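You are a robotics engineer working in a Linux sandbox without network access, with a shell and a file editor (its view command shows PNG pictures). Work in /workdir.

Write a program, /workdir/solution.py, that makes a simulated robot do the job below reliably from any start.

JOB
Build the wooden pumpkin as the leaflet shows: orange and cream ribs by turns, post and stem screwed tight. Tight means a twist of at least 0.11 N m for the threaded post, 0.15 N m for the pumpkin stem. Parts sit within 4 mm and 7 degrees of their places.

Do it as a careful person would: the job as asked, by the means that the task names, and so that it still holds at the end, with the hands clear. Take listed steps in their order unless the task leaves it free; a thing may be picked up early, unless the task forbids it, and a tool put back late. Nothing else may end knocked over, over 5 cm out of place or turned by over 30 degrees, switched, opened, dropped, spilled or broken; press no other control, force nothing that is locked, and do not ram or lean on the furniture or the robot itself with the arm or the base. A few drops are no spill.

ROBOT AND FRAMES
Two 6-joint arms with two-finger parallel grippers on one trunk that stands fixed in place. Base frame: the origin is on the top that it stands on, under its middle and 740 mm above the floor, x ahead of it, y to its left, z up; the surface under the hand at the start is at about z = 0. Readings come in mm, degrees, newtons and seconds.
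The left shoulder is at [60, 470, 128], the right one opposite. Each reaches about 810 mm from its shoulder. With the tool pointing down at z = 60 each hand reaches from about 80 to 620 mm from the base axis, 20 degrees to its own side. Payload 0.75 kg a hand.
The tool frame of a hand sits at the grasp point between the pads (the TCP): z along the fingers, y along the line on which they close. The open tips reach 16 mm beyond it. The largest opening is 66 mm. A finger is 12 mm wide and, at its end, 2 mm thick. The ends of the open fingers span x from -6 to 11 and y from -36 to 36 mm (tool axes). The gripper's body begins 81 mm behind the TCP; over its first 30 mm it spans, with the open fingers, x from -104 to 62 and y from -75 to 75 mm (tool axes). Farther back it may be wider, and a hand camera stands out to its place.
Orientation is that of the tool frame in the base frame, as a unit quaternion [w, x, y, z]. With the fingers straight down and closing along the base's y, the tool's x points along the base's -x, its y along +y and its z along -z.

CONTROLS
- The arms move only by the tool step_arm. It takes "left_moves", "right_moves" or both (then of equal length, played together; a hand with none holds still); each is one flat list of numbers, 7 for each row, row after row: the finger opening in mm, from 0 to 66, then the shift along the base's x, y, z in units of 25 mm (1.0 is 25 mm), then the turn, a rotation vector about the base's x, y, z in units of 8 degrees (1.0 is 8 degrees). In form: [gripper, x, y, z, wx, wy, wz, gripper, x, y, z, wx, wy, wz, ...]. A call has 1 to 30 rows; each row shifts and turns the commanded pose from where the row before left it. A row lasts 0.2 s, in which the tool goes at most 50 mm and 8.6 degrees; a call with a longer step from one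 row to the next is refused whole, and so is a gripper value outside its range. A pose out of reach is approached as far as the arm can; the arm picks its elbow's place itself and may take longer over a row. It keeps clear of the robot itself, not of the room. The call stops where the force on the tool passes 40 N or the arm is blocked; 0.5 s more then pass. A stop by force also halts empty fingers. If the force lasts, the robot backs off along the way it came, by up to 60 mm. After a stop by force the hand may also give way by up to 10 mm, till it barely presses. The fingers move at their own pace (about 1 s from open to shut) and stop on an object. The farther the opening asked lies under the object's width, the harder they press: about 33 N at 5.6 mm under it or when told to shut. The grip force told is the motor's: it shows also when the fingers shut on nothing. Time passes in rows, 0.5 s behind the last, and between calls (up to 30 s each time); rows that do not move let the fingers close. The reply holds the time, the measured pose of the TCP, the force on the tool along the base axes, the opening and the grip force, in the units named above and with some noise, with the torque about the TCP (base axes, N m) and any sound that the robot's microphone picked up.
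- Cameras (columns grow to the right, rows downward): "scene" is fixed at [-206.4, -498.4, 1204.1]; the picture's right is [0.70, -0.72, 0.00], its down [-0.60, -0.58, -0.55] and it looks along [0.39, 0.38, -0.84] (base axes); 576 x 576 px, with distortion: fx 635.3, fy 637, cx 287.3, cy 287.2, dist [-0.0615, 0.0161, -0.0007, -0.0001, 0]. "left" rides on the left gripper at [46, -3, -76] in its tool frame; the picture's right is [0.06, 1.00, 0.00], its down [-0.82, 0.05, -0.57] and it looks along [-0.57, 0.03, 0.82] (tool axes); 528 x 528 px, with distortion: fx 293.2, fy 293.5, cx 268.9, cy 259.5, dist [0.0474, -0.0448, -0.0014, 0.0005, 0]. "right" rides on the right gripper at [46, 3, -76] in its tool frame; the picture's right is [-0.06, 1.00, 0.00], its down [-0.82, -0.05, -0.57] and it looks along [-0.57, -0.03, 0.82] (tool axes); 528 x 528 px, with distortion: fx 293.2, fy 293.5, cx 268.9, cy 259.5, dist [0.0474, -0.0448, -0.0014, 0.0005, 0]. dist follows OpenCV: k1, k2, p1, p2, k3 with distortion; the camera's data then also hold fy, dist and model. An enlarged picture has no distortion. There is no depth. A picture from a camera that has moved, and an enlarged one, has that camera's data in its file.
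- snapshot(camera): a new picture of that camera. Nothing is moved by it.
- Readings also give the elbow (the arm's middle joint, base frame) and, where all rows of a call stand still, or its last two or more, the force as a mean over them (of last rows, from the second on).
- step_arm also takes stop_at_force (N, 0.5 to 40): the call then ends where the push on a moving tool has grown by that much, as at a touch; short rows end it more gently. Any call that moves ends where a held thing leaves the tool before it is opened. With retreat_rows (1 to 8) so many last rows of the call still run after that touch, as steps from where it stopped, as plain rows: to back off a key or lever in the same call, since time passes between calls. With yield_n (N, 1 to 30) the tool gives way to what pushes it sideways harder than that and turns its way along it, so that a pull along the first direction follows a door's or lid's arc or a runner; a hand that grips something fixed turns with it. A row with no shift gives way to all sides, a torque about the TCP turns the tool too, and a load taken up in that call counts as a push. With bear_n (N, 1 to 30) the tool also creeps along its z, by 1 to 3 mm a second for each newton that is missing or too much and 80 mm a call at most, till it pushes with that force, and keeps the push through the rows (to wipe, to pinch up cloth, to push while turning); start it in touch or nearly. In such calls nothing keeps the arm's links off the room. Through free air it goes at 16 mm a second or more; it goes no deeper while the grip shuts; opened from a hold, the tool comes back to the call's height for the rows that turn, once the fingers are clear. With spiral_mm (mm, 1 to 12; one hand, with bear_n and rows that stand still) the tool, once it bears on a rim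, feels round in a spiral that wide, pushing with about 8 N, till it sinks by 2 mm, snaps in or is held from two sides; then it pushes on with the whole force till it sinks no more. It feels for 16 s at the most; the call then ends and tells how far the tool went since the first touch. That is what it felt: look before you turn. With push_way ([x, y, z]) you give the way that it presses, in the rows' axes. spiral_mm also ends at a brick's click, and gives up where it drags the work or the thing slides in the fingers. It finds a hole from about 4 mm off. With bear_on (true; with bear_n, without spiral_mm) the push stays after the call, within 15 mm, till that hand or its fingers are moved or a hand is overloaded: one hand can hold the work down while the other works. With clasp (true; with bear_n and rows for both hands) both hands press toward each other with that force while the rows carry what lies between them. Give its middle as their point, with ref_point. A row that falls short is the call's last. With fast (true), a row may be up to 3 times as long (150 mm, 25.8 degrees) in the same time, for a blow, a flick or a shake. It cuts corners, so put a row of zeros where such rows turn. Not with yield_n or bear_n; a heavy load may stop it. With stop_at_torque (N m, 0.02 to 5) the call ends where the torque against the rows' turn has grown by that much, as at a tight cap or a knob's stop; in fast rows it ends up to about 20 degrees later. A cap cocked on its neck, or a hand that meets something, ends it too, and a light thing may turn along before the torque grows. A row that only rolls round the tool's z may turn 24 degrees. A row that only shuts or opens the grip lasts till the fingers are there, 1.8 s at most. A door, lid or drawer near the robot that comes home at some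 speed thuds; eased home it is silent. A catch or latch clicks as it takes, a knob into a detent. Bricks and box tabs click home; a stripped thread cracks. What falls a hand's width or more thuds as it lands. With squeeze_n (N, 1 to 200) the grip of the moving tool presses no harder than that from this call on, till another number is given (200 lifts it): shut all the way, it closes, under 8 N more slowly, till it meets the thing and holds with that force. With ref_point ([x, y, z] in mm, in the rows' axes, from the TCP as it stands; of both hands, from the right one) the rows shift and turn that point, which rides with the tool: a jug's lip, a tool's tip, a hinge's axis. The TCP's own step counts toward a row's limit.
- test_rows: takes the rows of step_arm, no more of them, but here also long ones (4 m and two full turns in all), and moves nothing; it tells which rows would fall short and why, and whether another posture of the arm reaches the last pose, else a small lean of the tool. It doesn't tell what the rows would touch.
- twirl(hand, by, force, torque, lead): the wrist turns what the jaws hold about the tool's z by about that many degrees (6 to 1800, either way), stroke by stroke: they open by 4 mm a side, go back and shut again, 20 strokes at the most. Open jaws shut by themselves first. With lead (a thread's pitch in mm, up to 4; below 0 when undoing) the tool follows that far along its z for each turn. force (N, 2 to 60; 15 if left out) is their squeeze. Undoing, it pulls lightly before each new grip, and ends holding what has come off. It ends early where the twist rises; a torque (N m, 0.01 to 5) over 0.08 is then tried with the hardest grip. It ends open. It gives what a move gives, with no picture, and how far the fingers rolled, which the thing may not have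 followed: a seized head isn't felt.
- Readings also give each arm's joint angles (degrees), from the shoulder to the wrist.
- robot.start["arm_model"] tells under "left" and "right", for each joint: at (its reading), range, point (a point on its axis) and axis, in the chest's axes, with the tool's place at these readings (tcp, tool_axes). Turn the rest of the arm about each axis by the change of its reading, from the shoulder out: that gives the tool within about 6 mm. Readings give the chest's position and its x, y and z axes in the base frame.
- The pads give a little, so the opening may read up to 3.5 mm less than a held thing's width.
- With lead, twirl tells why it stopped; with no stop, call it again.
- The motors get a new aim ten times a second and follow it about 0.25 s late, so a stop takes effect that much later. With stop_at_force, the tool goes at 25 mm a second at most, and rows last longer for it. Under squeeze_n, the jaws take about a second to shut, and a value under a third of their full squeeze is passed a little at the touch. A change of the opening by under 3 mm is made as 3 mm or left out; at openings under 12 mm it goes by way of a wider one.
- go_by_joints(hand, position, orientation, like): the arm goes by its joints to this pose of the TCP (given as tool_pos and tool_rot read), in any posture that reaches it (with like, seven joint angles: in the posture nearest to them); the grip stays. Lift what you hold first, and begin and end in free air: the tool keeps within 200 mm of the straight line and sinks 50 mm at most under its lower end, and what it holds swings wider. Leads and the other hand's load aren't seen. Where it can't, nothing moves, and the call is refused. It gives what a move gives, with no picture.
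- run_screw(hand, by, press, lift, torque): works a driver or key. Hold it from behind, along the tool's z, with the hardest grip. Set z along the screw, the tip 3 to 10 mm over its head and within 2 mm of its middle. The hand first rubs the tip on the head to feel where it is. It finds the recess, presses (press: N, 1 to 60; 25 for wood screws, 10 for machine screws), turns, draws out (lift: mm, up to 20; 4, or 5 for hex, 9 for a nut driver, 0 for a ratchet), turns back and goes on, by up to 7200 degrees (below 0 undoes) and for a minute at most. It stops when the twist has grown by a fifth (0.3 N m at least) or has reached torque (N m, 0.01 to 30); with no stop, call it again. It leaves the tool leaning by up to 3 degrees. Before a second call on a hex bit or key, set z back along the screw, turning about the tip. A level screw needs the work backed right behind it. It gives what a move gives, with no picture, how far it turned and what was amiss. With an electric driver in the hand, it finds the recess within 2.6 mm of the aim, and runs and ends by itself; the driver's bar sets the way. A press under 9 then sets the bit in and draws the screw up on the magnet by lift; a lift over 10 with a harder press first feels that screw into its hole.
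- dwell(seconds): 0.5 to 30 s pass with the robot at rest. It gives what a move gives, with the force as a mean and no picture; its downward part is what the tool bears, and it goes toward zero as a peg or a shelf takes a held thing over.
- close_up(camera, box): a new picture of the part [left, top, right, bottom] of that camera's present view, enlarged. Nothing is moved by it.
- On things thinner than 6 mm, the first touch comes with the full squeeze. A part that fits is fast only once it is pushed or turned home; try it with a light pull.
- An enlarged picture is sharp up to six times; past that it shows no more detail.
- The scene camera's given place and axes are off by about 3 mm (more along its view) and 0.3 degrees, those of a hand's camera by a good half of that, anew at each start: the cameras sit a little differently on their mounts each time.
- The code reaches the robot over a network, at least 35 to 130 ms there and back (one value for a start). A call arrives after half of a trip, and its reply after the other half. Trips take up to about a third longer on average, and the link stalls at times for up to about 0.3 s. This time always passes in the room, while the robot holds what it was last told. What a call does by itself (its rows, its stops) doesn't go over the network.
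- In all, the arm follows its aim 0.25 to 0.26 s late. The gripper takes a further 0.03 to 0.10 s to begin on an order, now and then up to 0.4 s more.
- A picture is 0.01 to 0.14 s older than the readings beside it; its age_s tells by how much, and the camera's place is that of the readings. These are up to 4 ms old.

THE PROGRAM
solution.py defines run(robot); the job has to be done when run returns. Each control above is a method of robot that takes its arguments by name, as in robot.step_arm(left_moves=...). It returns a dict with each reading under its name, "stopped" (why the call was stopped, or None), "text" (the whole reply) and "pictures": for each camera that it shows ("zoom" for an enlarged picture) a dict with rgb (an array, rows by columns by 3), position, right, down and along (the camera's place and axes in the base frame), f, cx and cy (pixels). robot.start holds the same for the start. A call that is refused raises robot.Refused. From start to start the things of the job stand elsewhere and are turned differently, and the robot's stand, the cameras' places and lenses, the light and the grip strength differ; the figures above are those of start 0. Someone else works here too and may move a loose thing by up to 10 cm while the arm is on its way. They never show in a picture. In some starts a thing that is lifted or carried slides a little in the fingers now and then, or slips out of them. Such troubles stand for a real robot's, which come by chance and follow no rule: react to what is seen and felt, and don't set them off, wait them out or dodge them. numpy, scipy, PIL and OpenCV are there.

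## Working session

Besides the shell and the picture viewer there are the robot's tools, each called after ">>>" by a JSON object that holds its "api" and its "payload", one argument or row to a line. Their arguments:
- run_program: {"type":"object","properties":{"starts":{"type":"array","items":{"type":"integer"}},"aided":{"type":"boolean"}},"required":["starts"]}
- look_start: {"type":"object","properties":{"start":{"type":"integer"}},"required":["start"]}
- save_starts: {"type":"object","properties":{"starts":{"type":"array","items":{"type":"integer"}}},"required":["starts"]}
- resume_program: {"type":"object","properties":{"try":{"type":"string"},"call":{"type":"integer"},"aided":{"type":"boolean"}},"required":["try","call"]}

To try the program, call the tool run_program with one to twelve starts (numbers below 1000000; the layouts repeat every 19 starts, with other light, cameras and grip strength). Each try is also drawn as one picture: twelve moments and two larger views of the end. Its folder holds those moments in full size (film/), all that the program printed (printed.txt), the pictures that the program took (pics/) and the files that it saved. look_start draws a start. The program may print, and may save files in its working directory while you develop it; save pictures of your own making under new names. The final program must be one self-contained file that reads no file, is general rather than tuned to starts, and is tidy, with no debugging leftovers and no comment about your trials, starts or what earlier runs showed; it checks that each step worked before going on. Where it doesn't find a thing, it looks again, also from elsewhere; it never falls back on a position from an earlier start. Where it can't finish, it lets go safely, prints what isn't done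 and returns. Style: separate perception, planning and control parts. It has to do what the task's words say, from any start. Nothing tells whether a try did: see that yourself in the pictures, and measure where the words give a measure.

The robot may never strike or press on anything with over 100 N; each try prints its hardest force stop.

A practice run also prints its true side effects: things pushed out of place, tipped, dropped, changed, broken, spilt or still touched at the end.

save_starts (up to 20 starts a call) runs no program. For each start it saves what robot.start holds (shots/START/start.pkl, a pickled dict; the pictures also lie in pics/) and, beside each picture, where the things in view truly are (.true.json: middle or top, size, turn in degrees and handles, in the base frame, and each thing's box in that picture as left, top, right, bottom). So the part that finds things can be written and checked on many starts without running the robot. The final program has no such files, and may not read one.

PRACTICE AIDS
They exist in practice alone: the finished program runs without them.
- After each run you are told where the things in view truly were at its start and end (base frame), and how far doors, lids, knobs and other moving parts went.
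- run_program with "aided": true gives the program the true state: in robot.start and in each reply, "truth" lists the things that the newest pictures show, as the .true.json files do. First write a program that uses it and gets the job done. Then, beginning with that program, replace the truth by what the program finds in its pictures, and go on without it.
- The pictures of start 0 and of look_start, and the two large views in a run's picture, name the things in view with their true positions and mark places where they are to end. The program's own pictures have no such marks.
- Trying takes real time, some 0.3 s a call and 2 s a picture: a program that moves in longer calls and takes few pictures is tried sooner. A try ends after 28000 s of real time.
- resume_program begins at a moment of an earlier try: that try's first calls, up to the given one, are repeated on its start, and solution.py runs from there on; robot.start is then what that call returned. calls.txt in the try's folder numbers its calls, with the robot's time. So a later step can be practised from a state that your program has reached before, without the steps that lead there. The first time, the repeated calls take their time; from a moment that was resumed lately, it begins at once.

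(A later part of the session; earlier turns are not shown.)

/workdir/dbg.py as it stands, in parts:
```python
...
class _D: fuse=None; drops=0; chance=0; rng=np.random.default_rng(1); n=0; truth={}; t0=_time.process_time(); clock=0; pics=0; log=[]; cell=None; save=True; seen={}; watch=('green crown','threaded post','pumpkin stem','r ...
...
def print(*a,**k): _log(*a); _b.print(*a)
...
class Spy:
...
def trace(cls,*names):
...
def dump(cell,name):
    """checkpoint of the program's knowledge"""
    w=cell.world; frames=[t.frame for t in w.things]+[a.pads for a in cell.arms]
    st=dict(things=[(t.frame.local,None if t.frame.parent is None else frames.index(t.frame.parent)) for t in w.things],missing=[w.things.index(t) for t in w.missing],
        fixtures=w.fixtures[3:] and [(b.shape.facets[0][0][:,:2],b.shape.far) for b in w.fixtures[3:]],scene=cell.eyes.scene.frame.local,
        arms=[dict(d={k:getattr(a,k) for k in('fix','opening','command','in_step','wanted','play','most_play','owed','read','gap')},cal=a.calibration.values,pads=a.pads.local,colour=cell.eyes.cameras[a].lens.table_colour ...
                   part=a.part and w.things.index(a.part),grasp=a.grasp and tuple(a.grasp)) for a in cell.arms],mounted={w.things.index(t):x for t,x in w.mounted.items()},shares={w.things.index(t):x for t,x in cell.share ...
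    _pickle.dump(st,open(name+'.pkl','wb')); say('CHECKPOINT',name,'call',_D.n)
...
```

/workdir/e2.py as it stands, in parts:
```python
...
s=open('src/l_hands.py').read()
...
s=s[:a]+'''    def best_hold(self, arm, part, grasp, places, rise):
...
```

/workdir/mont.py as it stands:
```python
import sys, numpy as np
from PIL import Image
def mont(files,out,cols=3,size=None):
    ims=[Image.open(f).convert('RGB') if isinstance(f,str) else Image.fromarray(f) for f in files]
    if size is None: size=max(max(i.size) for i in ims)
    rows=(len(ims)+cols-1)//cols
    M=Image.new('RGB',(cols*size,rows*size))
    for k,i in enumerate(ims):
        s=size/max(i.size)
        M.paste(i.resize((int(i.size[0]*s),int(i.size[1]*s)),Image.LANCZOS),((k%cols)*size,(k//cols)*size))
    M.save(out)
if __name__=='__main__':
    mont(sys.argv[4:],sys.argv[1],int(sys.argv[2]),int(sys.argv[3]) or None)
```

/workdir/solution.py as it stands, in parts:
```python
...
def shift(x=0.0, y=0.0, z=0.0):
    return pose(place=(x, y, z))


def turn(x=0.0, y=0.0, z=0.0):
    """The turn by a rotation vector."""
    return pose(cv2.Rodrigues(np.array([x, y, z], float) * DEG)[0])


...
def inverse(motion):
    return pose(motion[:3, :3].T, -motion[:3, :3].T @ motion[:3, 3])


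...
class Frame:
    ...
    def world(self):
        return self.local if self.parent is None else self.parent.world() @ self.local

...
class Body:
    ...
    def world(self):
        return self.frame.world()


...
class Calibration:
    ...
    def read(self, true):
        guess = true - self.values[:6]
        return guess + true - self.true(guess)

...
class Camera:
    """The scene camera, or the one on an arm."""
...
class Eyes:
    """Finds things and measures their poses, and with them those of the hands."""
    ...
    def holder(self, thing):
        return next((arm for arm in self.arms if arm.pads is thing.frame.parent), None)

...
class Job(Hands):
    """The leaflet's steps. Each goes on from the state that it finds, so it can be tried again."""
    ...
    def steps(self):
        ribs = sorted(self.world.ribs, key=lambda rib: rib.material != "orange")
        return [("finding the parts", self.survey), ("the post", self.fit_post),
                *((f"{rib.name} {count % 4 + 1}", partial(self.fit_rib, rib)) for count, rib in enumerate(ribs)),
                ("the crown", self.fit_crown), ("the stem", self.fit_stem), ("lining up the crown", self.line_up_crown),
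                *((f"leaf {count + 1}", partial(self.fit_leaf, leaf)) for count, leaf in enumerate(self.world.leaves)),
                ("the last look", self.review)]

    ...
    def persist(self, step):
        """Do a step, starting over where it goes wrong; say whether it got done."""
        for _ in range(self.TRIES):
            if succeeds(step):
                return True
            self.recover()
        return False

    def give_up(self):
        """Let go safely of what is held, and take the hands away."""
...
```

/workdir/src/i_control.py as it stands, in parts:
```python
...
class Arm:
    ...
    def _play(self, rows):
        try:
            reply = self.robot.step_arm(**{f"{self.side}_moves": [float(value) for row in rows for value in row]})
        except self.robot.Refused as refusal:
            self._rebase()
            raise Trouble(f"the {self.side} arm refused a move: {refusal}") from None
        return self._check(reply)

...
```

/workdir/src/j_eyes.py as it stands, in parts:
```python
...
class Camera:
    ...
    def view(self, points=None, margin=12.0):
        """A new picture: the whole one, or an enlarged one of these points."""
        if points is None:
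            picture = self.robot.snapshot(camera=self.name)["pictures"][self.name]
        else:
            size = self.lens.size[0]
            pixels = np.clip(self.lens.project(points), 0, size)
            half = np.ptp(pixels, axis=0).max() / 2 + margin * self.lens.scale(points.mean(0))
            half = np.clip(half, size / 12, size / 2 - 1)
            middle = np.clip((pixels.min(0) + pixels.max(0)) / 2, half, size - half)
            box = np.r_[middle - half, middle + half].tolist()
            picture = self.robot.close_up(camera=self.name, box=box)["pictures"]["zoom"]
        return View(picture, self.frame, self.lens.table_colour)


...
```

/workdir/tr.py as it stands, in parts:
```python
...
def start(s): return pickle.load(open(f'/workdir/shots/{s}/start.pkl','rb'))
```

View /workdir/v/a.png

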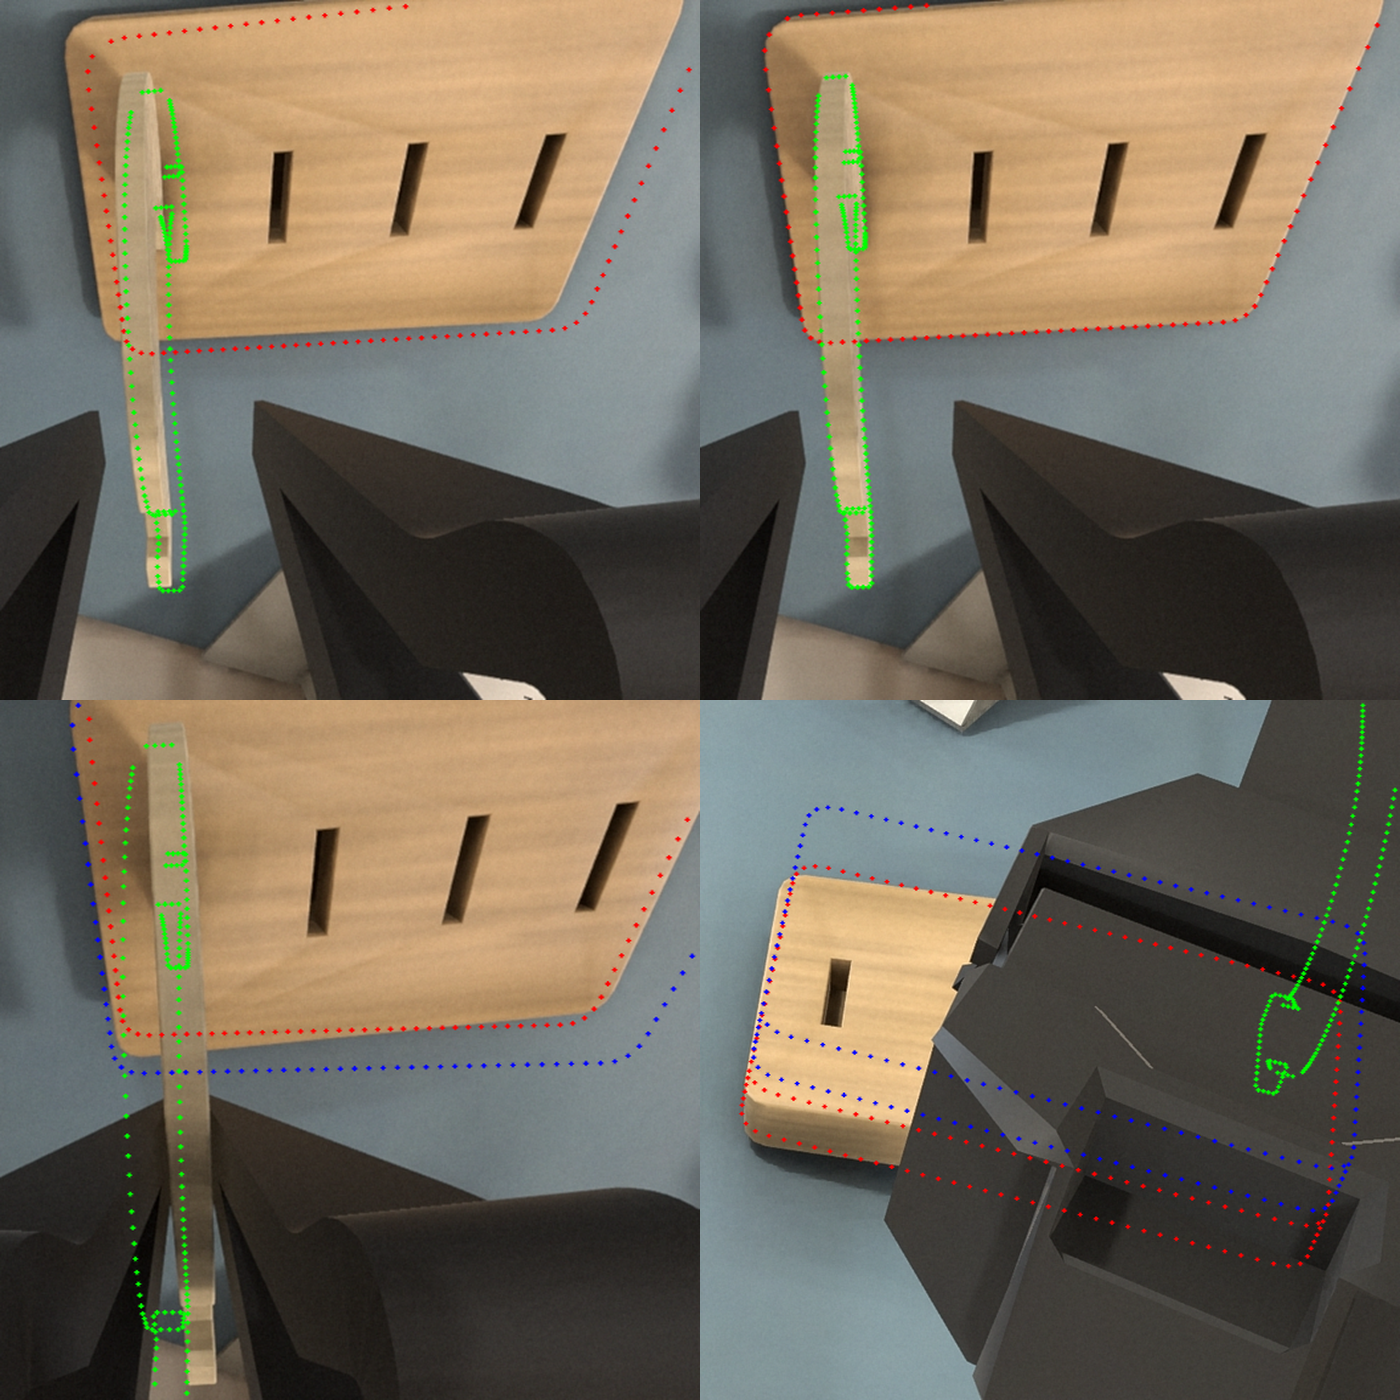

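```bash
cd /workdir/runs/076_start2008/pics && python3 ../../../mont.py /workdir/v/a.png 5 330 934_zoom.png 935_zoom.png 936_zoom.png 941_zoom.png 942_zoom.png 943_zoom.png 952_zoom.png 953_zoom.png 954_zoom.png 962_zoom.png 963_zoom.png 975_zoom.png 976_zoom.png 981_scene.png 1000_right.png 1001_zoom.png 1002_zoom.png 1081_zoom.png 1082_zoom.png 1086_zoom.png; python3 ../../../mont.py /workdir/v/b.png 5 330 1087_zoom.png 1108_zoom.png 1109_zoom.png 1110_zoom.png 1113_zoom.png 1114_zoom.png 1115_zoom.png 1117_zoom.png 1118_zoom.png 1119_zoom.png 1132_zoom.png 1133_zoom.png 1134_zoom.png 1143_zoom.png 1144_zoom.png 1145_zoom.png 1154_zoom.png 1160_scene.png 1217_zoom.png 1220_zoom.png; awk '$2>1115 && $2<1500' ../calls.txt | sed -E 's/ s / /; s/step_arm/A/; s/close_up/c/; s/snapshot/S/' | tr '\n' ';' | cut -c1-5000
```

```text
875 1115.2 A;876 1115.3 S;877 1115.8 c;878 1119.4 A;879 1123.3 A;880 1127.1 A;881 1127.2 c;882 1127.3 c;883 1127.4 c;884 1133.9 A;885 1138.5 A;886 1142.9 A;887 1149.2 A;888 1149.3 c;889 1149.4 c;890 1149.5 c;891 1151.9 A;892 1152.9 A;893 1153.9 A;894 1154.9 A;895 1155.9 A;896 1156.9 A;897 1157.9 A;898 1158.9 A;899 1159.0 c;900 1159.0 c;901 1159.1 c;902 1161.2 A;903 1162.2 A;904 1163.2 A;905 1164.2 A;906 1165.2 A;907 1166.2 A;908 1167.2 A;909 1167.2 c;910 1167.3 c;911 1169.2 A;912 1170.2 A;913 1171.3 A;914 1172.3 A;915 1173.3 A;916 1174.5 A;917 1176.3 A;918 1182.5 A;919 1187.2 A;920 1191.8 A;921 1191.9 c;922 1192.3 c;923 1192.4 c;924 1192.5 c;925 1192.7 c;926 1194.0 A;927 1194.1 S;928 1195.3 c;929 1195.7 c;930 1196.4 c;931 1199.1 A;932 1202.3 A;933 1202.4 S;934 1203.7 c;935 1204.2 c;936 1204.9 c;937 1207.4 A;938 1210.6 A;939 1210.7 S;940 1211.9 c;941 1212.2 c;942 1212.5 c;943 1213.0 c;944 1214.6 A;945 1220.6 A;946 1220.7 S;947 1221.8 c;948 1221.9 c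;949 1222.3 S;950 1227.0 c;951 1227.1 c;952 1227.7 c;953 1228.5 c;954 1228.6 c;955 1228.8 S;956 1235.8 c;957 1235.9 c;958 1238.5 A;959 1238.6 S;960 1238.9 c;961 1239.0 c;962 1239.4 S;963 1243.7 c;964 1243.8 c;965 1248.3 A;966 1252.2 A;967 1252.2 S;968 1252.4 S;969 1257.1 c;970 1257.2 c;971 1260.4 A;972 1260.5 S;973 1260.8 c;974 1260.9 c;975 1261.4 S;976 1265.8 c;977 1266.0 c;978 1270.0 A;979 1270.0 S;980 1270.2 S;981 1274.9 c;982 1275.0 c;983 1279.0 A;984 1279.0 S;985 1279.4 c;986 1279.5 c;987 1279.7 S;988 1284.5 c;989 1284.6 c;990 1288.0 A;991 1288.1 S;992 1288.2 S;993 1293.2 c;994 1293.3 c;995 1298.0 A;996 1302.0 A;997 1302.0 S;998 1302.2 S;999 1307.2 c;1000 1307.3 c;1001 1311.1 A;1002 1311.2 S;1003 1311.3 S;1004 1316.4 c;1005 1316.5 c;1006 1322.2 A;1007 1327.3 A;1008 1327.4 S;1009 1327.7 c;1010 1327.8 c;1011 1328.3 S;1012 1332.8 c;1013 1332.9 c;1014 1337.3 A;1015 1341.1 A;1016 1345.9 A;1017 1350.7 A;1018 1350.8 S;1019 1353.6 A;1020 1356.9 A;1021 1357.0 S;1022 1357.2 c;1023 1359.8 A;1024 1363.0 A;1025 1363.1 S;1026 1370.9 A;1027 1371.0 c;1028 1371.1 c;1029 1372.5 A;1030 1378.0 A;1031 1383.4 A;1032 1383.5 c;1033 1383.5 c;1034 1384.6 A;1035 1385.6 A;1036 1387.4 A;1037 1388.5 A;1038 1389.5 A;1039 1390.5 A;1040 1391.5 A;1041 1392.5 A;1042 1393.5 A;1043 1394.5 A;1044 1395.7 A;1045 1396.7 A;1046 1397.6 A;1047 1398.6 A;1048 1399.6 A;1049 1400.6 A;1050 1401.6 A;1051 1403.0 A;1052 1408.1 A;1053 1413.3 A;1054 1413.4 c;1055 1413.5 c;1056 1413.6 c;1057 1414.9 A;1058 1420.9 A;1059 1421.0 c;1060 1421.1 c;1061 1421.2 c;1062 1423.3 A;1063 1423.4 c;1064 1423.5 c;1065 1423.6 c;1066 1424.7 A;1067 1425.7 A;1068 1427.3 A;1069 1428.3 A;1070 1429.3 A;1071 1430.5 A;1072 1431.6 A;1073 1434.0 A;1074 1439.5 A;1075 1441.0 A;1076 1445.5 A;1077 1445.6 c;1078 1445.7 c;1079 1445.8 c;1080 1447.5 A;1081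 1448.6 A;1082 1449.5 A;1083 1450.7 A;1084 1451.6 A;1085 1452.6 A;1086 1453.6 A;1087 1454.6 A;1088 1454.7 c;1089 1454.8 c;1090 1454.9 c;1091 1457.0 A;1092 1458.0 A;1093 1459.8 A;1094 1460.8 A;1095 1462.7 A;1096 1469.1 A;1097 1473.4 A;1098 1477.3 A;1099 1477.4 c;1100 1477.8 c;1101 1478.0 c;1102 1478.1 c;1103 1478.3 c;1104 1479.7 A;1105 1479.8 S;1106 1481.1 c;1107 1481.5 c;1108 1482.2 c;1109 1484.9 A;1110 1488.1 A;1111 1488.2 S;1112 1488.9 c;1113 1489.5 c;1114 1492.0 A;1115 1495.3 A;1116 1495.3 S;1117 1496.1 c;1118 1496.5 c;1119 1498.2 A;
```

View /workdir/v/a.png

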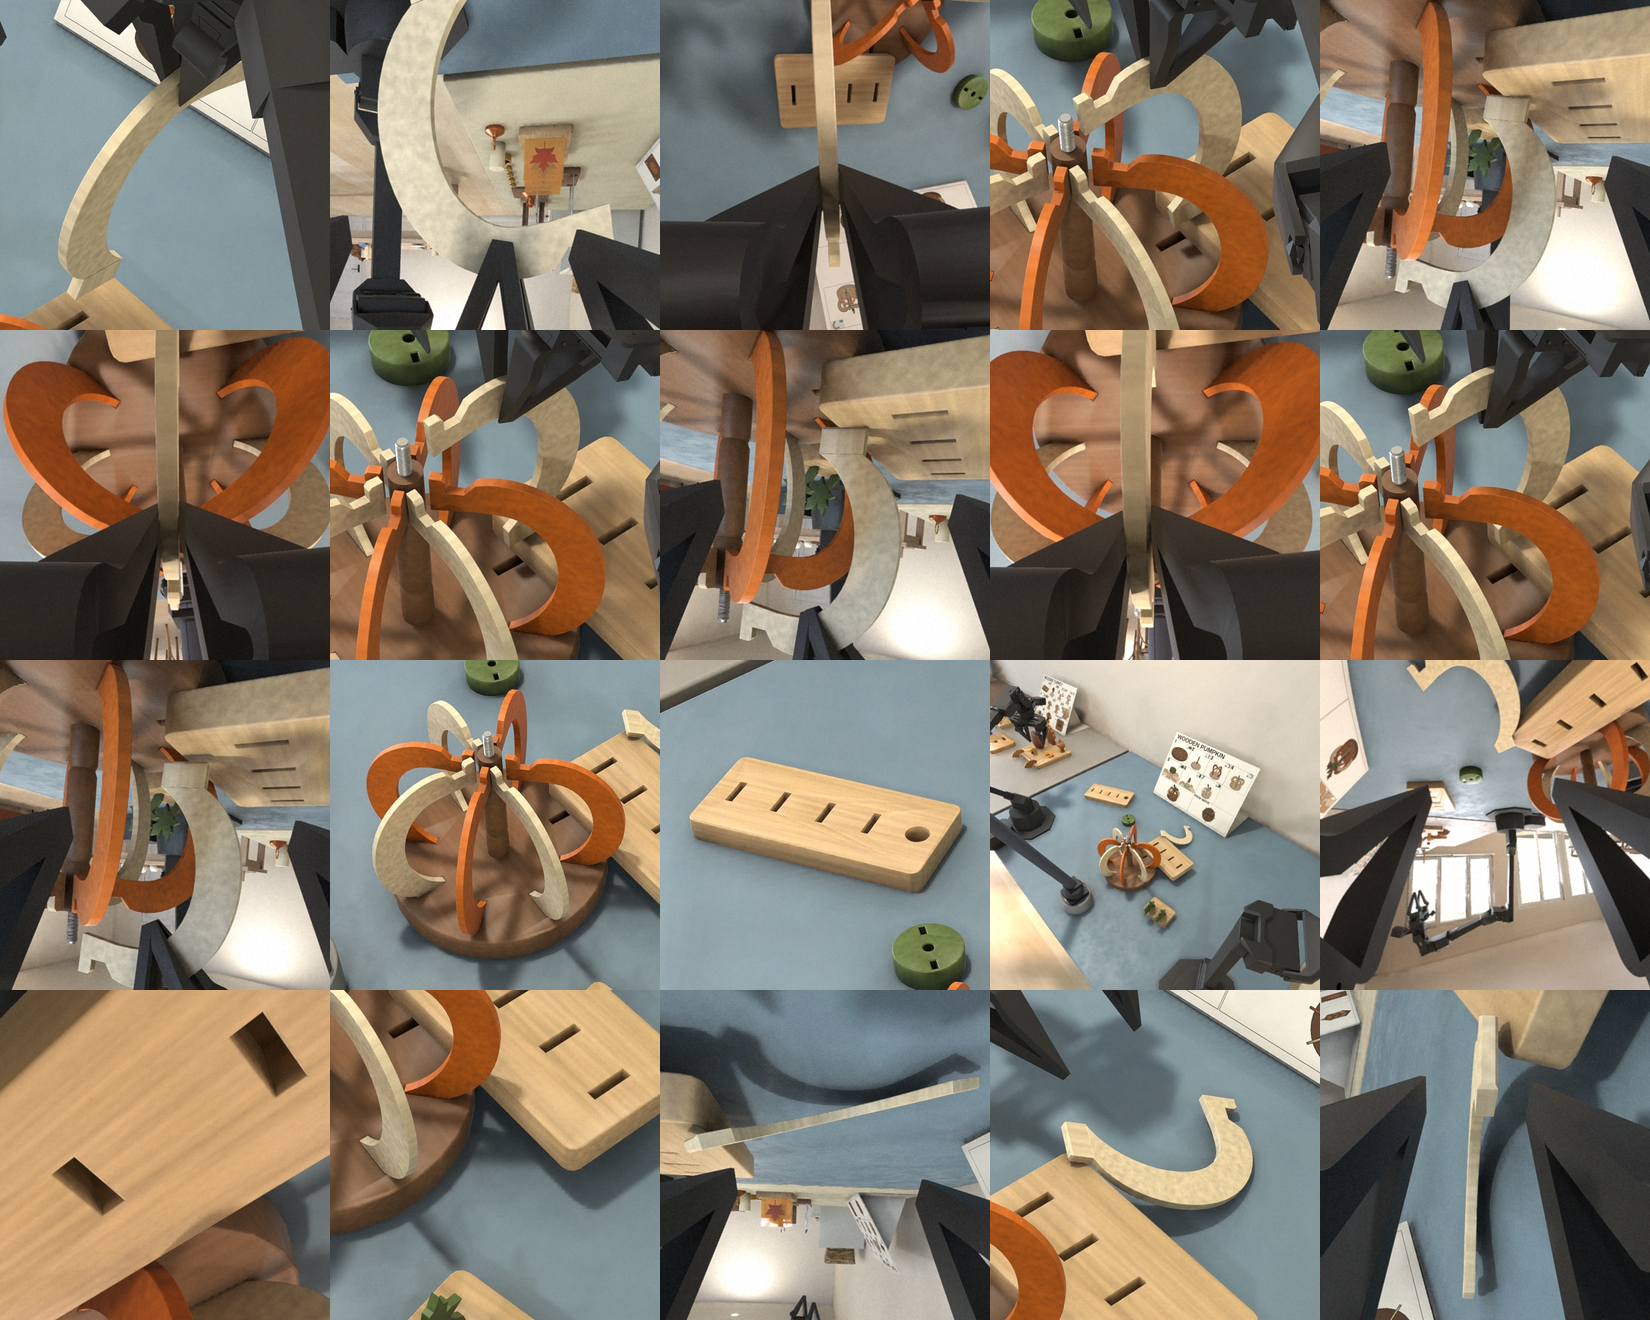

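View /workdir/v/b.png

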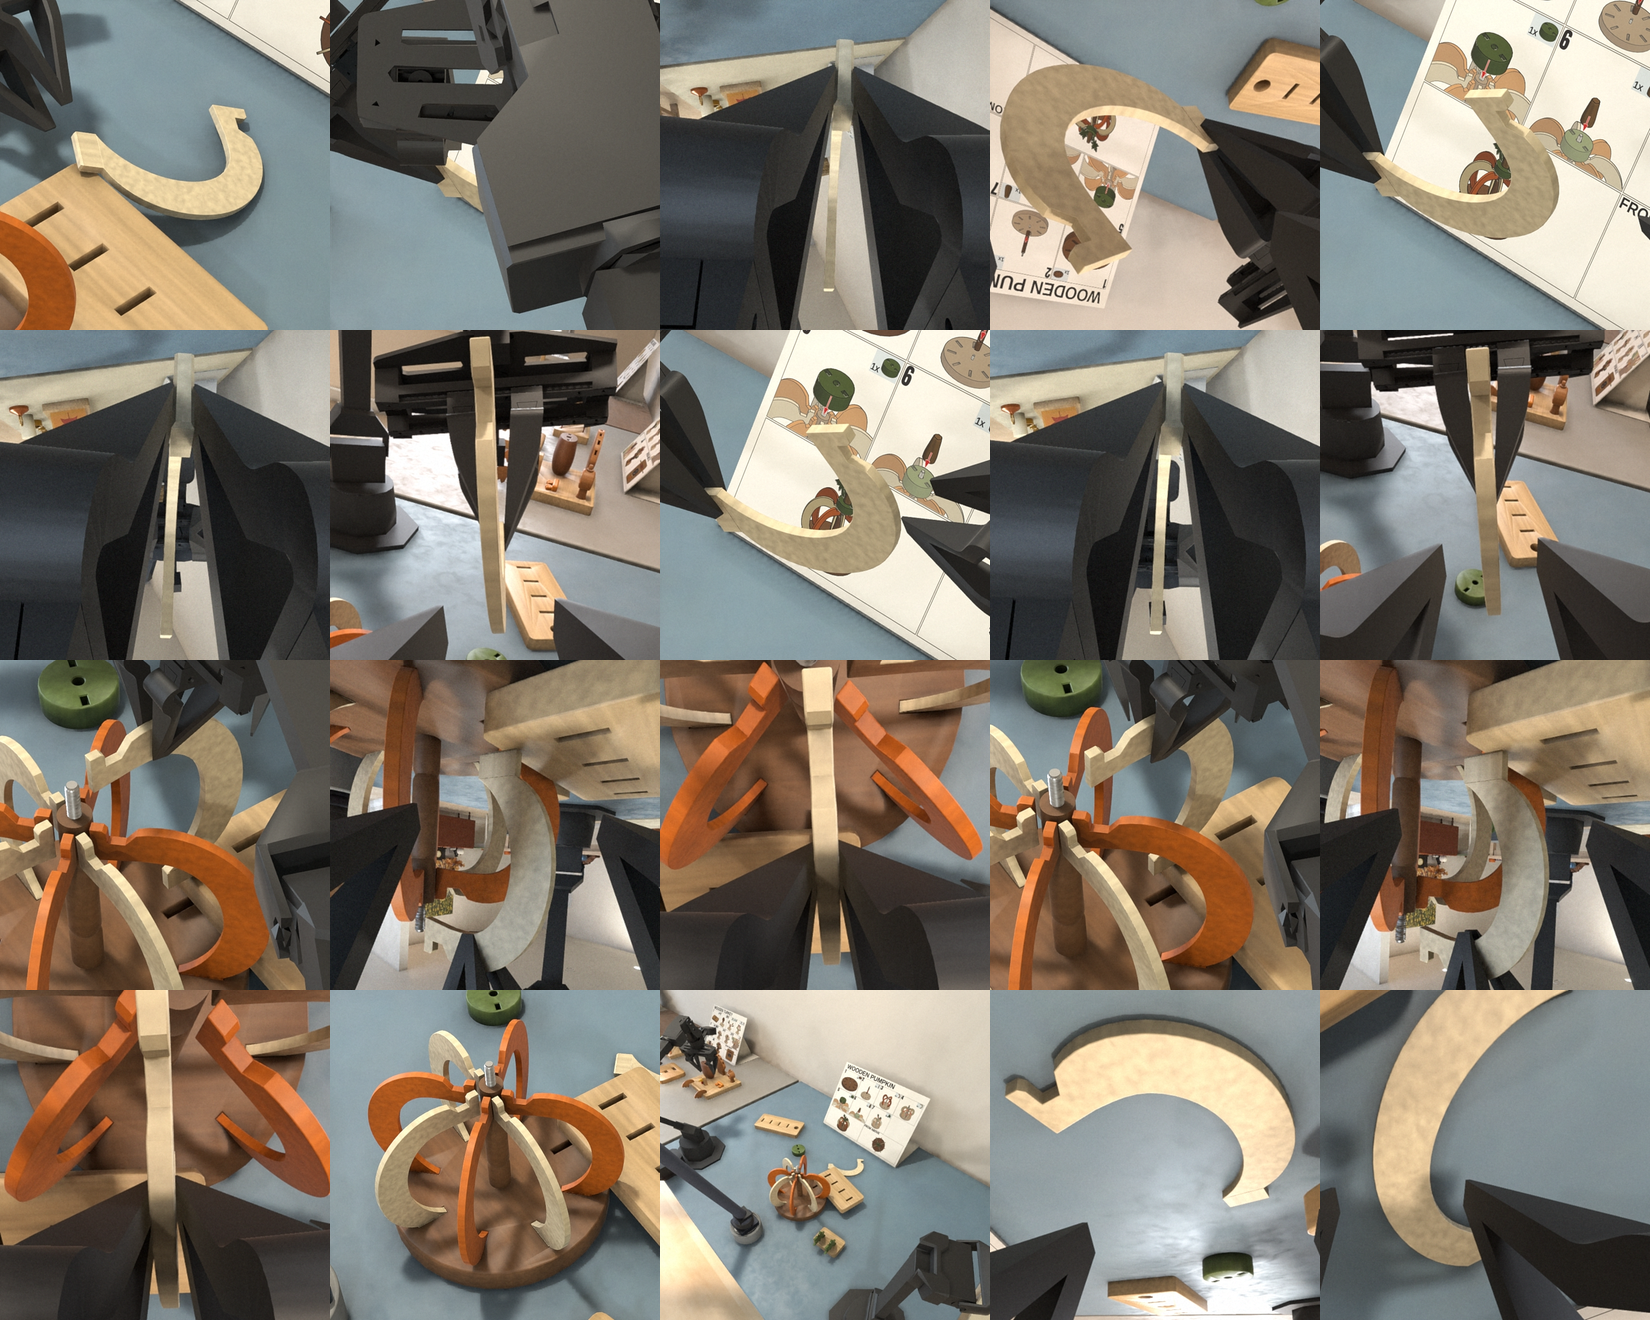

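```bash
cd /workdir && cat x20.py; echo ----; cat p20.py; echo ----; cat x10.py; echo ----; cat mk.sh; cat quiet.py; cat src/b_shapes.py | sed -n 1,155p
```

```text
# dev run that stores samples of the first gauge at each hover / hand-over for offline tests
trace(Hands,'hand_over','swivel','withdraw')
trace(Job,'recover','take_stock')
_eg=Eyes.gauge; _D.lastpart=None; _D.samples=0
def _gauge(s,part,onto,target,loose=()):
    pics=[]; cu=Camera.view
    def view(cam,points=None,margin=12.0):
        v=cu(cam,points,margin); pics.append((cam.name,_D.last['pictures']['zoom'])); return v
    Camera.view=view
    try: fit=_eg(s,part,onto,target,loose)
    finally: Camera.view=cu
    if s.holder(part) and (part is not _D.lastpart or onto is part) and fit.support(part.body)>0.7:
        _D.lastpart=part; _D.samples+=1; w=s.world; name='g%02d'%_D.samples
        dump(_D.cell,name); _pickle.dump((w.things.index(part),w.things.index(onto),target,pics),open(name+'.pics','wb'))
    return fit
Eyes.gauge=_gauge
def run(robot):
    job=Job(Spy(robot)); steps=job.steps(); _D.save=False
    try:
        while steps and job.persist(steps[0][1]):
            dump(job,"s%02d"%(16-len(steps))); steps.pop(0)
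        if steps: job.give_up(); print("NOT DONE: "+", ".join(n for n,_ in steps))
        else: print("BUILT")
    except Exception: print(_tb.format_exc()[-1200:])
----
exec(open('p3.py').read().split("def limit")[0])
import sys, multiprocessing as mp, collections
def trial(args):
    run,name,angle,dx,dz=args
    c=ck(run,name); w=c.world
    pi,oi,target,pics=pickle.load(open(f'runs/{run}/{name}.pics','rb')); pics=dict(pics)
    part,onto=w.things[pi],w.things[oi]; arm=c.eyes.holder(part)
    Camera.view=lambda s,points=None,margin=12.0: View(pics[s.name],s.frame,s.lens.table_colour)
    Camera.faces=lambda s,p: s.name in pics
    true=part.world(); arm.pads.local=arm.pads.local@shift(dx,0,dz)@turn(y=angle)
    t=time.process_time(); fit=c.eyes.gauge(part,onto,target); t=time.process_time()-t
    d=part.world(); e=length(carry(d,part.kind.tip)-carry(true,part.kind.tip)); a=np.degrees(np.arccos(np.clip(d[:3,2]@true[:3,2],-1,1)))
    return run,name,part.name.split()[-1],angle,dx,dz,round(e,1),round(a,1),round(fit.support(part.body),2),round(t,1)
if __name__=='__main__':
    rng=np.random.default_rng(int(sys.argv[2])); jobs=[]
    for f in sorted(glob.glob(f'runs/{sys.argv[1]}*/g*.pics')):
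        run,name=f.split('/')[1],f.split('/')[2][:3]
        leaf=pickle.load(open(f,'rb'))[0] in (12,13,14,15,16)
        for k in range(int(sys.argv[3])*(4 if leaf else 1)):
            jobs.append((run,name,int(rng.choice([-1,1])*rng.choice([0,0,10,20,30,40,50,60,70])),*rng.integers(-14,15,2).tolist()))
    with mp.Pool() as p: res=p.map(trial,jobs,chunksize=2)
    by=collections.defaultdict(list)
    for r in res: by[r[2]].append(r)
    for k,r in by.items():
        bad=[x for x in r if x[6]>2.5 or x[7]>2.5]
        print(k,len(r),'bad',len(bad),'time max',max(x[9] for x in r),'good sup min',min(x[8] for x in r if x not in bad))
        for x in bad[:12]: print('    ',x[0][4:],*x[1:])
----
trace(Hands,'hand_over','swivel','withdraw')
trace(Job,'recover','take_stock')
def run(robot):
    job=Job(Spy(robot)); steps=job.steps(); _D.save=False
    try:
        while steps and job.persist(steps[0][1]):
            dump(job,"s%02d"%(16-len(steps))); steps.pop(0); _D.save=True
        if steps: job.give_up(); print("NOT DONE: "+", ".join(n for n,_ in steps))
        else: print("BUILT")
    except Exception: print(_tb.format_exc()[-1200:])
----
#!/bin/bash
# build an experiment: library files + script
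cat "$@" > /workdir/solution.py

_loud=print
def print(*a,**k):
    _log(*a)
    if a and str(a[0]).startswith(('BUILT','NOT DONE','Traceback','ERROR')): _b.print(*a)
# =====================================================================================
# Shapes of the kit's parts
# =====================================================================================

class Section:
    """A flat outline with the signed distance to it (negative inside)."""
    MARGIN = 45.0

    def __init__(self, outline):
        outline = np.asarray(outline, float)
        self.step = max(0.25, np.ptp(outline, axis=0).max() / 600)
        self.low = outline.min(0) - self.MARGIN
        self.high = outline.max(0) + self.MARGIN
        columns, rows = np.ceil((self.high - self.low) / self.step).astype(int) + 1
        inside = np.zeros((rows, columns), np.uint8)
        cv2.fillPoly(inside, [np.round((outline - self.low) / self.step * 16).astype(np.int32)], 1, shift=4)
        self.field = self.step * (cv2.distanceTransform(1 - inside, cv2.DIST_L2, 5)
                                  - cv2.distanceTransform(inside, cv2.DIST_L2, 5) + inside)

    def distance(self, a, b):
        ca, cb = np.clip(a, self.low[0], self.high[0]), np.clip(b, self.low[1], self.high[1])
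        rows = np.rint((cb - self.low[1]) / self.step).astype(int)
        columns = np.rint((ca - self.low[0]) / self.step).astype(int)
        near, beyond = self.field[rows, columns], np.hypot(a - ca, b - cb)
        return np.where(beyond > 0, np.maximum(beyond + self.MARGIN, np.hypot(near, beyond)), near)


def along_outline(outline, spacing, closed=True):
    """Points spread along an anticlockwise outline, with its direction and outward normal there."""
    outline = np.asarray(outline, float)
    points, directions = [], []
    for start, end in zip(outline if closed else outline[:-1], np.roll(outline, -1, 0)):
        count = max(1, round(length(end - start) / spacing))
        points += [start + (end - start) * (k + 0.5) / count for k in range(count)]
        directions += [unit(end - start)] * count
    directions = np.array(directions)
    return np.array(points), directions, np.c_[directions[:, 1], -directions[:, 0]]


class Shape:
    """A solid as points on its edges. Each has a direction, the normals of two faces and a kind."""
    SMOOTH, SHARP, HOLE, OPENING = range(4)

    def __init__(self):
        self.points, self.directions, self.normal_a, self.normal_b = (np.zeros((0, 3)) for _ in range(4))
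        self.kinds = np.zeros(0, int)
        self.skin = np.zeros((0, 3))
        self.facets = []

    def add_edges(self, points, directions, normal_a, normal_b, kind):
        for name, values in (("points", points), ("directions", directions),
                             ("normal_a", normal_a), ("normal_b", normal_b)):
            setattr(self, name, np.r_[getattr(self, name), np.broadcast_to(values, points.shape)])
        self.kinds = np.r_[self.kinds, np.full(len(points), kind)]

    def add_hole(self, outline, place, spacing=2.0, kind=HOLE):
        """The rim of a dark hole, or of an opening that light may show through, in the xy plane of `place`."""
        points, directions, normals = along_outline(outline, spacing)
        raised = [np.c_[values, np.zeros(len(values))] for values in (points, directions, normals)]
        rotation = place[:3, :3].T
        self.add_edges(carry(place, raised[0]), raised[1] @ rotation, UP @ rotation,
                       raised[2] @ rotation, kind)

    def finish(self, corners):
        self.low, self.high = corners.min(0), corners.max(0)
        self.middle = (self.low + self.high) / 2
        self.radius = length(corners - self.middle).max()


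class Prism(Shape):
    """An anticlockwise outline drawn out from `near` to `far`; `axes` are its two axes and the third one."""

    def __init__(self, outline, near, far, axes=np.eye(3), spacing=3.0):
        super().__init__()
        outline = np.asarray(outline, float)
        self.section, self.axes, self.near, self.far = Section(outline), np.asarray(axes, float), near, far

        def place(flat, depth=0.0):
            return np.c_[flat, np.broadcast_to(depth, len(flat))] @ self.axes

        points, directions, normals = along_outline(outline, spacing)
        for depth, side in ((near, -1), (far, 1)):
            self.add_edges(place(points, depth), place(directions), side * self.axes[2], place(normals), self.SHARP)
        sides = unit(np.roll(outline, -1, 0) - outline)
        outward = np.c_[sides[:, 1], -sides[:, 0]]
        for part in np.arange(0.5, 2 * round((far - near) / 2 / spacing + 0.49)):
            depth = near + (far - near) * part / (2 * round((far - near) / 2 / spacing + 0.49))
            self.add_edges(place(outline, depth), self.axes[2], place(outward), place(np.roll(outward, 1, 0)),
                           self.SMOOTH)
        front, back = place(outline, near), place(outline, far)
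        self.facets = [front[None], back[None], np.stack([front, np.roll(front, -1, 0), np.roll(back, -1, 0), back], 1)]
        grid = np.mgrid[tuple(slice(a, b, spacing) for a, b in zip(outline.min(0), outline.max(0)))].reshape(2, -1).T
        self.skin = place(grid[self.section.distance(*grid.T) < -1.5], (near + far) / 2)
        self.finish(np.r_[front, back])

    def distance(self, points):
        a, b, c = np.moveaxis(points @ self.axes.T, -1, 0)
        flat, deep = self.section.distance(a, b), np.maximum(self.near - c, c - self.far)
        return np.where((flat > 0) & (deep > 0), np.hypot(flat, deep), np.maximum(flat, deep))


class Lathe(Shape):
    """A profile of (radius, height) points, from the bottom to the top, turned about z."""

    def __init__(self, profile, spacing=3.0, sides=48):
        super().__init__()
        profile = np.asarray(profile, float)
        self.section = Section(np.r_[profile, profile[::-1] * [-1, 1]])

        def spin(flat, angles):
            flat = np.atleast_2d(flat)[:, None]
            return np.stack(np.broadcast_arrays(flat[..., 0] * np.cos(angles), flat[..., 0] * np.sin(angles),
                                                flat[..., 1]), -1).reshape(-1, 3)

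        angles = np.arange(sides) * 2 * np.pi / sides
        points, directions, normals = along_outline(profile, spacing, closed=False)
        self.add_edges(spin(points, angles), spin(directions, angles), spin(normals, angles - np.pi / sides),
                       spin(normals, angles + np.pi / sides), self.SMOOTH)
        ways = unit(np.diff(profile, axis=0))
        outward = np.r_[[[0, -1]], np.c_[ways[:, 1], -ways[:, 0]], [[0, 1]]]
        for corner, below, above in zip(profile, outward, outward[1:]):
            count = max(16, round(2 * np.pi * corner[0] / spacing))
            ring = np.arange(count) * 2 * np.pi / count
            self.add_edges(spin(corner, ring), spin([1, 0], ring + np.pi / 2), spin(below, ring), spin(above, ring),
                           self.SHARP if below @ above < 0.5 else self.SMOOTH)
        rings = spin(profile, angles[::2]).reshape(len(profile), -1, 3)
        beside = np.roll(rings, -1, 1)
        self.facets = [rings, np.stack([rings[:-1], beside[:-1], beside[1:], rings[1:]], 2).reshape(-1, 4, 3)]
        self.skin = spin(points * [0.6, 1], angles[::8])
        self.finish(rings.reshape(-1, 3))

    def distance(self, points):
        return self.section.distance(np.hypot(points[..., 0], points[..., 1]), points[..., 2])


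def rectangle(x0, x1, y0, y1):
    return np.array([(x0, y0), (x1, y0), (x1, y1), (x0, y1)], float)


def circle(radius, corners=24):
    angles = np.arange(corners) * 2 * np.pi / corners
    return radius * np.c_[np.cos(angles), np.sin(angles)]


def rounded_block(size_x, size_y, height, corner=8.0):
    arcs = [np.sign(arc[1]) * [size_x / 2 - corner, size_y / 2 - corner] + arc
            for arc in (np.roll(circle(corner, 12), -3 * k, 0)[:4] for k in range(4))]
    return Prism(np.concatenate(arcs), 0, height, spacing=5.0)


def plate(outline, thickness, spacing):
    """A flat part that stands in its own xz plane."""
    return Prism(outline, -thickness / 2, thickness / 2, axes=[(1, 0, 0), (0, 0, 1), (0, -1, 0)], spacing=spacing)
```

```bash
cd /workdir && cat > x22.py <<'EOF'
# dev run: picks with a wrong lean so that holders jam; stores samples of the check after the lift
trace(Hands,'hand_over','swivel','withdraw')
trace(Job,'recover','take_stock')
_pp=pick_place; _D.leans={}; _D.samples=0
def pick_place(part):
    if part.holder is None or part.frame.parent is not part.holder.frame: return _pp(part)
    x,y=_D.leans.setdefault(part,(_D.rng.uniform(2,9)*_D.rng.choice([-1,-1,-1,1]),_D.rng.choice([0,0,0,-4,4])))
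    if x is None: return _pp(part)
    pivot=shift(z=-part.kind.depth/2*(not part.kind.threaded))
    return part.world()@pivot@turn(x=x*np.sign(part.home[1,3]))@turn(y=y)@inverse(pivot)
_hr2=Eyes.has_risen
def _hr3(s,arm,holder,by):
    pics=[]; cu=Camera.view; seen=[]
    def view(cam,points=None,margin=12.0):
        v=cu(cam,points,margin); pics.append((cam.name,_D.last['pictures']['zoom'])); seen.extend(_D.truth); return v
    Camera.view=view
    try: r=_hr2(s,arm,holder,by)
    finally: Camera.view=cu
    t=next((t for t in seen[::-1] if t['name']==holder.name.replace(' rack',' rib rack')),None)
    stuck=t and t['foot_top_z'][1]>28
    _D.samples+=1; name='h%02d'%_D.samples; w=s.world
    dump(_D.cell,name); _pickle.dump((s.arms.index(arm),w.things.index(holder),pics,t),open(name+'.pics','wb'))
    print('S',name,arm.part.name[:6],arm.part.home[1,3],np.round(_D.leans[arm.part],0) if _D.leans[arm.part][0] else '-',t and (t['tilt'],t['foot_top_z'][1]),r) if stuck or r or not t else None
    _D.leans[arm.part]=(None,None)
    return r if not t else stuck
Eyes.has_risen=_hr3
def run(robot):
    job=Job(Spy(robot)); steps=job.steps(); _D.save=False
    _D.rng=np.random.default_rng(int(abs(robot.start['right_ft_force'][1])*1000+abs(robot.start['left_tool_pos'][0])*10+abs(robot.start['left_tool_pos'][1])*77))
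    try:
        while steps and job.persist(steps[0][1]):
            dump(job,"s%02d"%(16-len(steps))); steps.pop(0)
        if steps: job.give_up(); print("NOT DONE: "+", ".join(n for n,_ in steps))
        else: print("BUILT")
    except Exception: print(_tb.format_exc()[-1200:])
EOF
./mk.sh src/[a-y]_*.py dbg.py x22.py; python3 -c "import ast;ast.parse(open('solution.py').read())"
```

```text
(no output)
```

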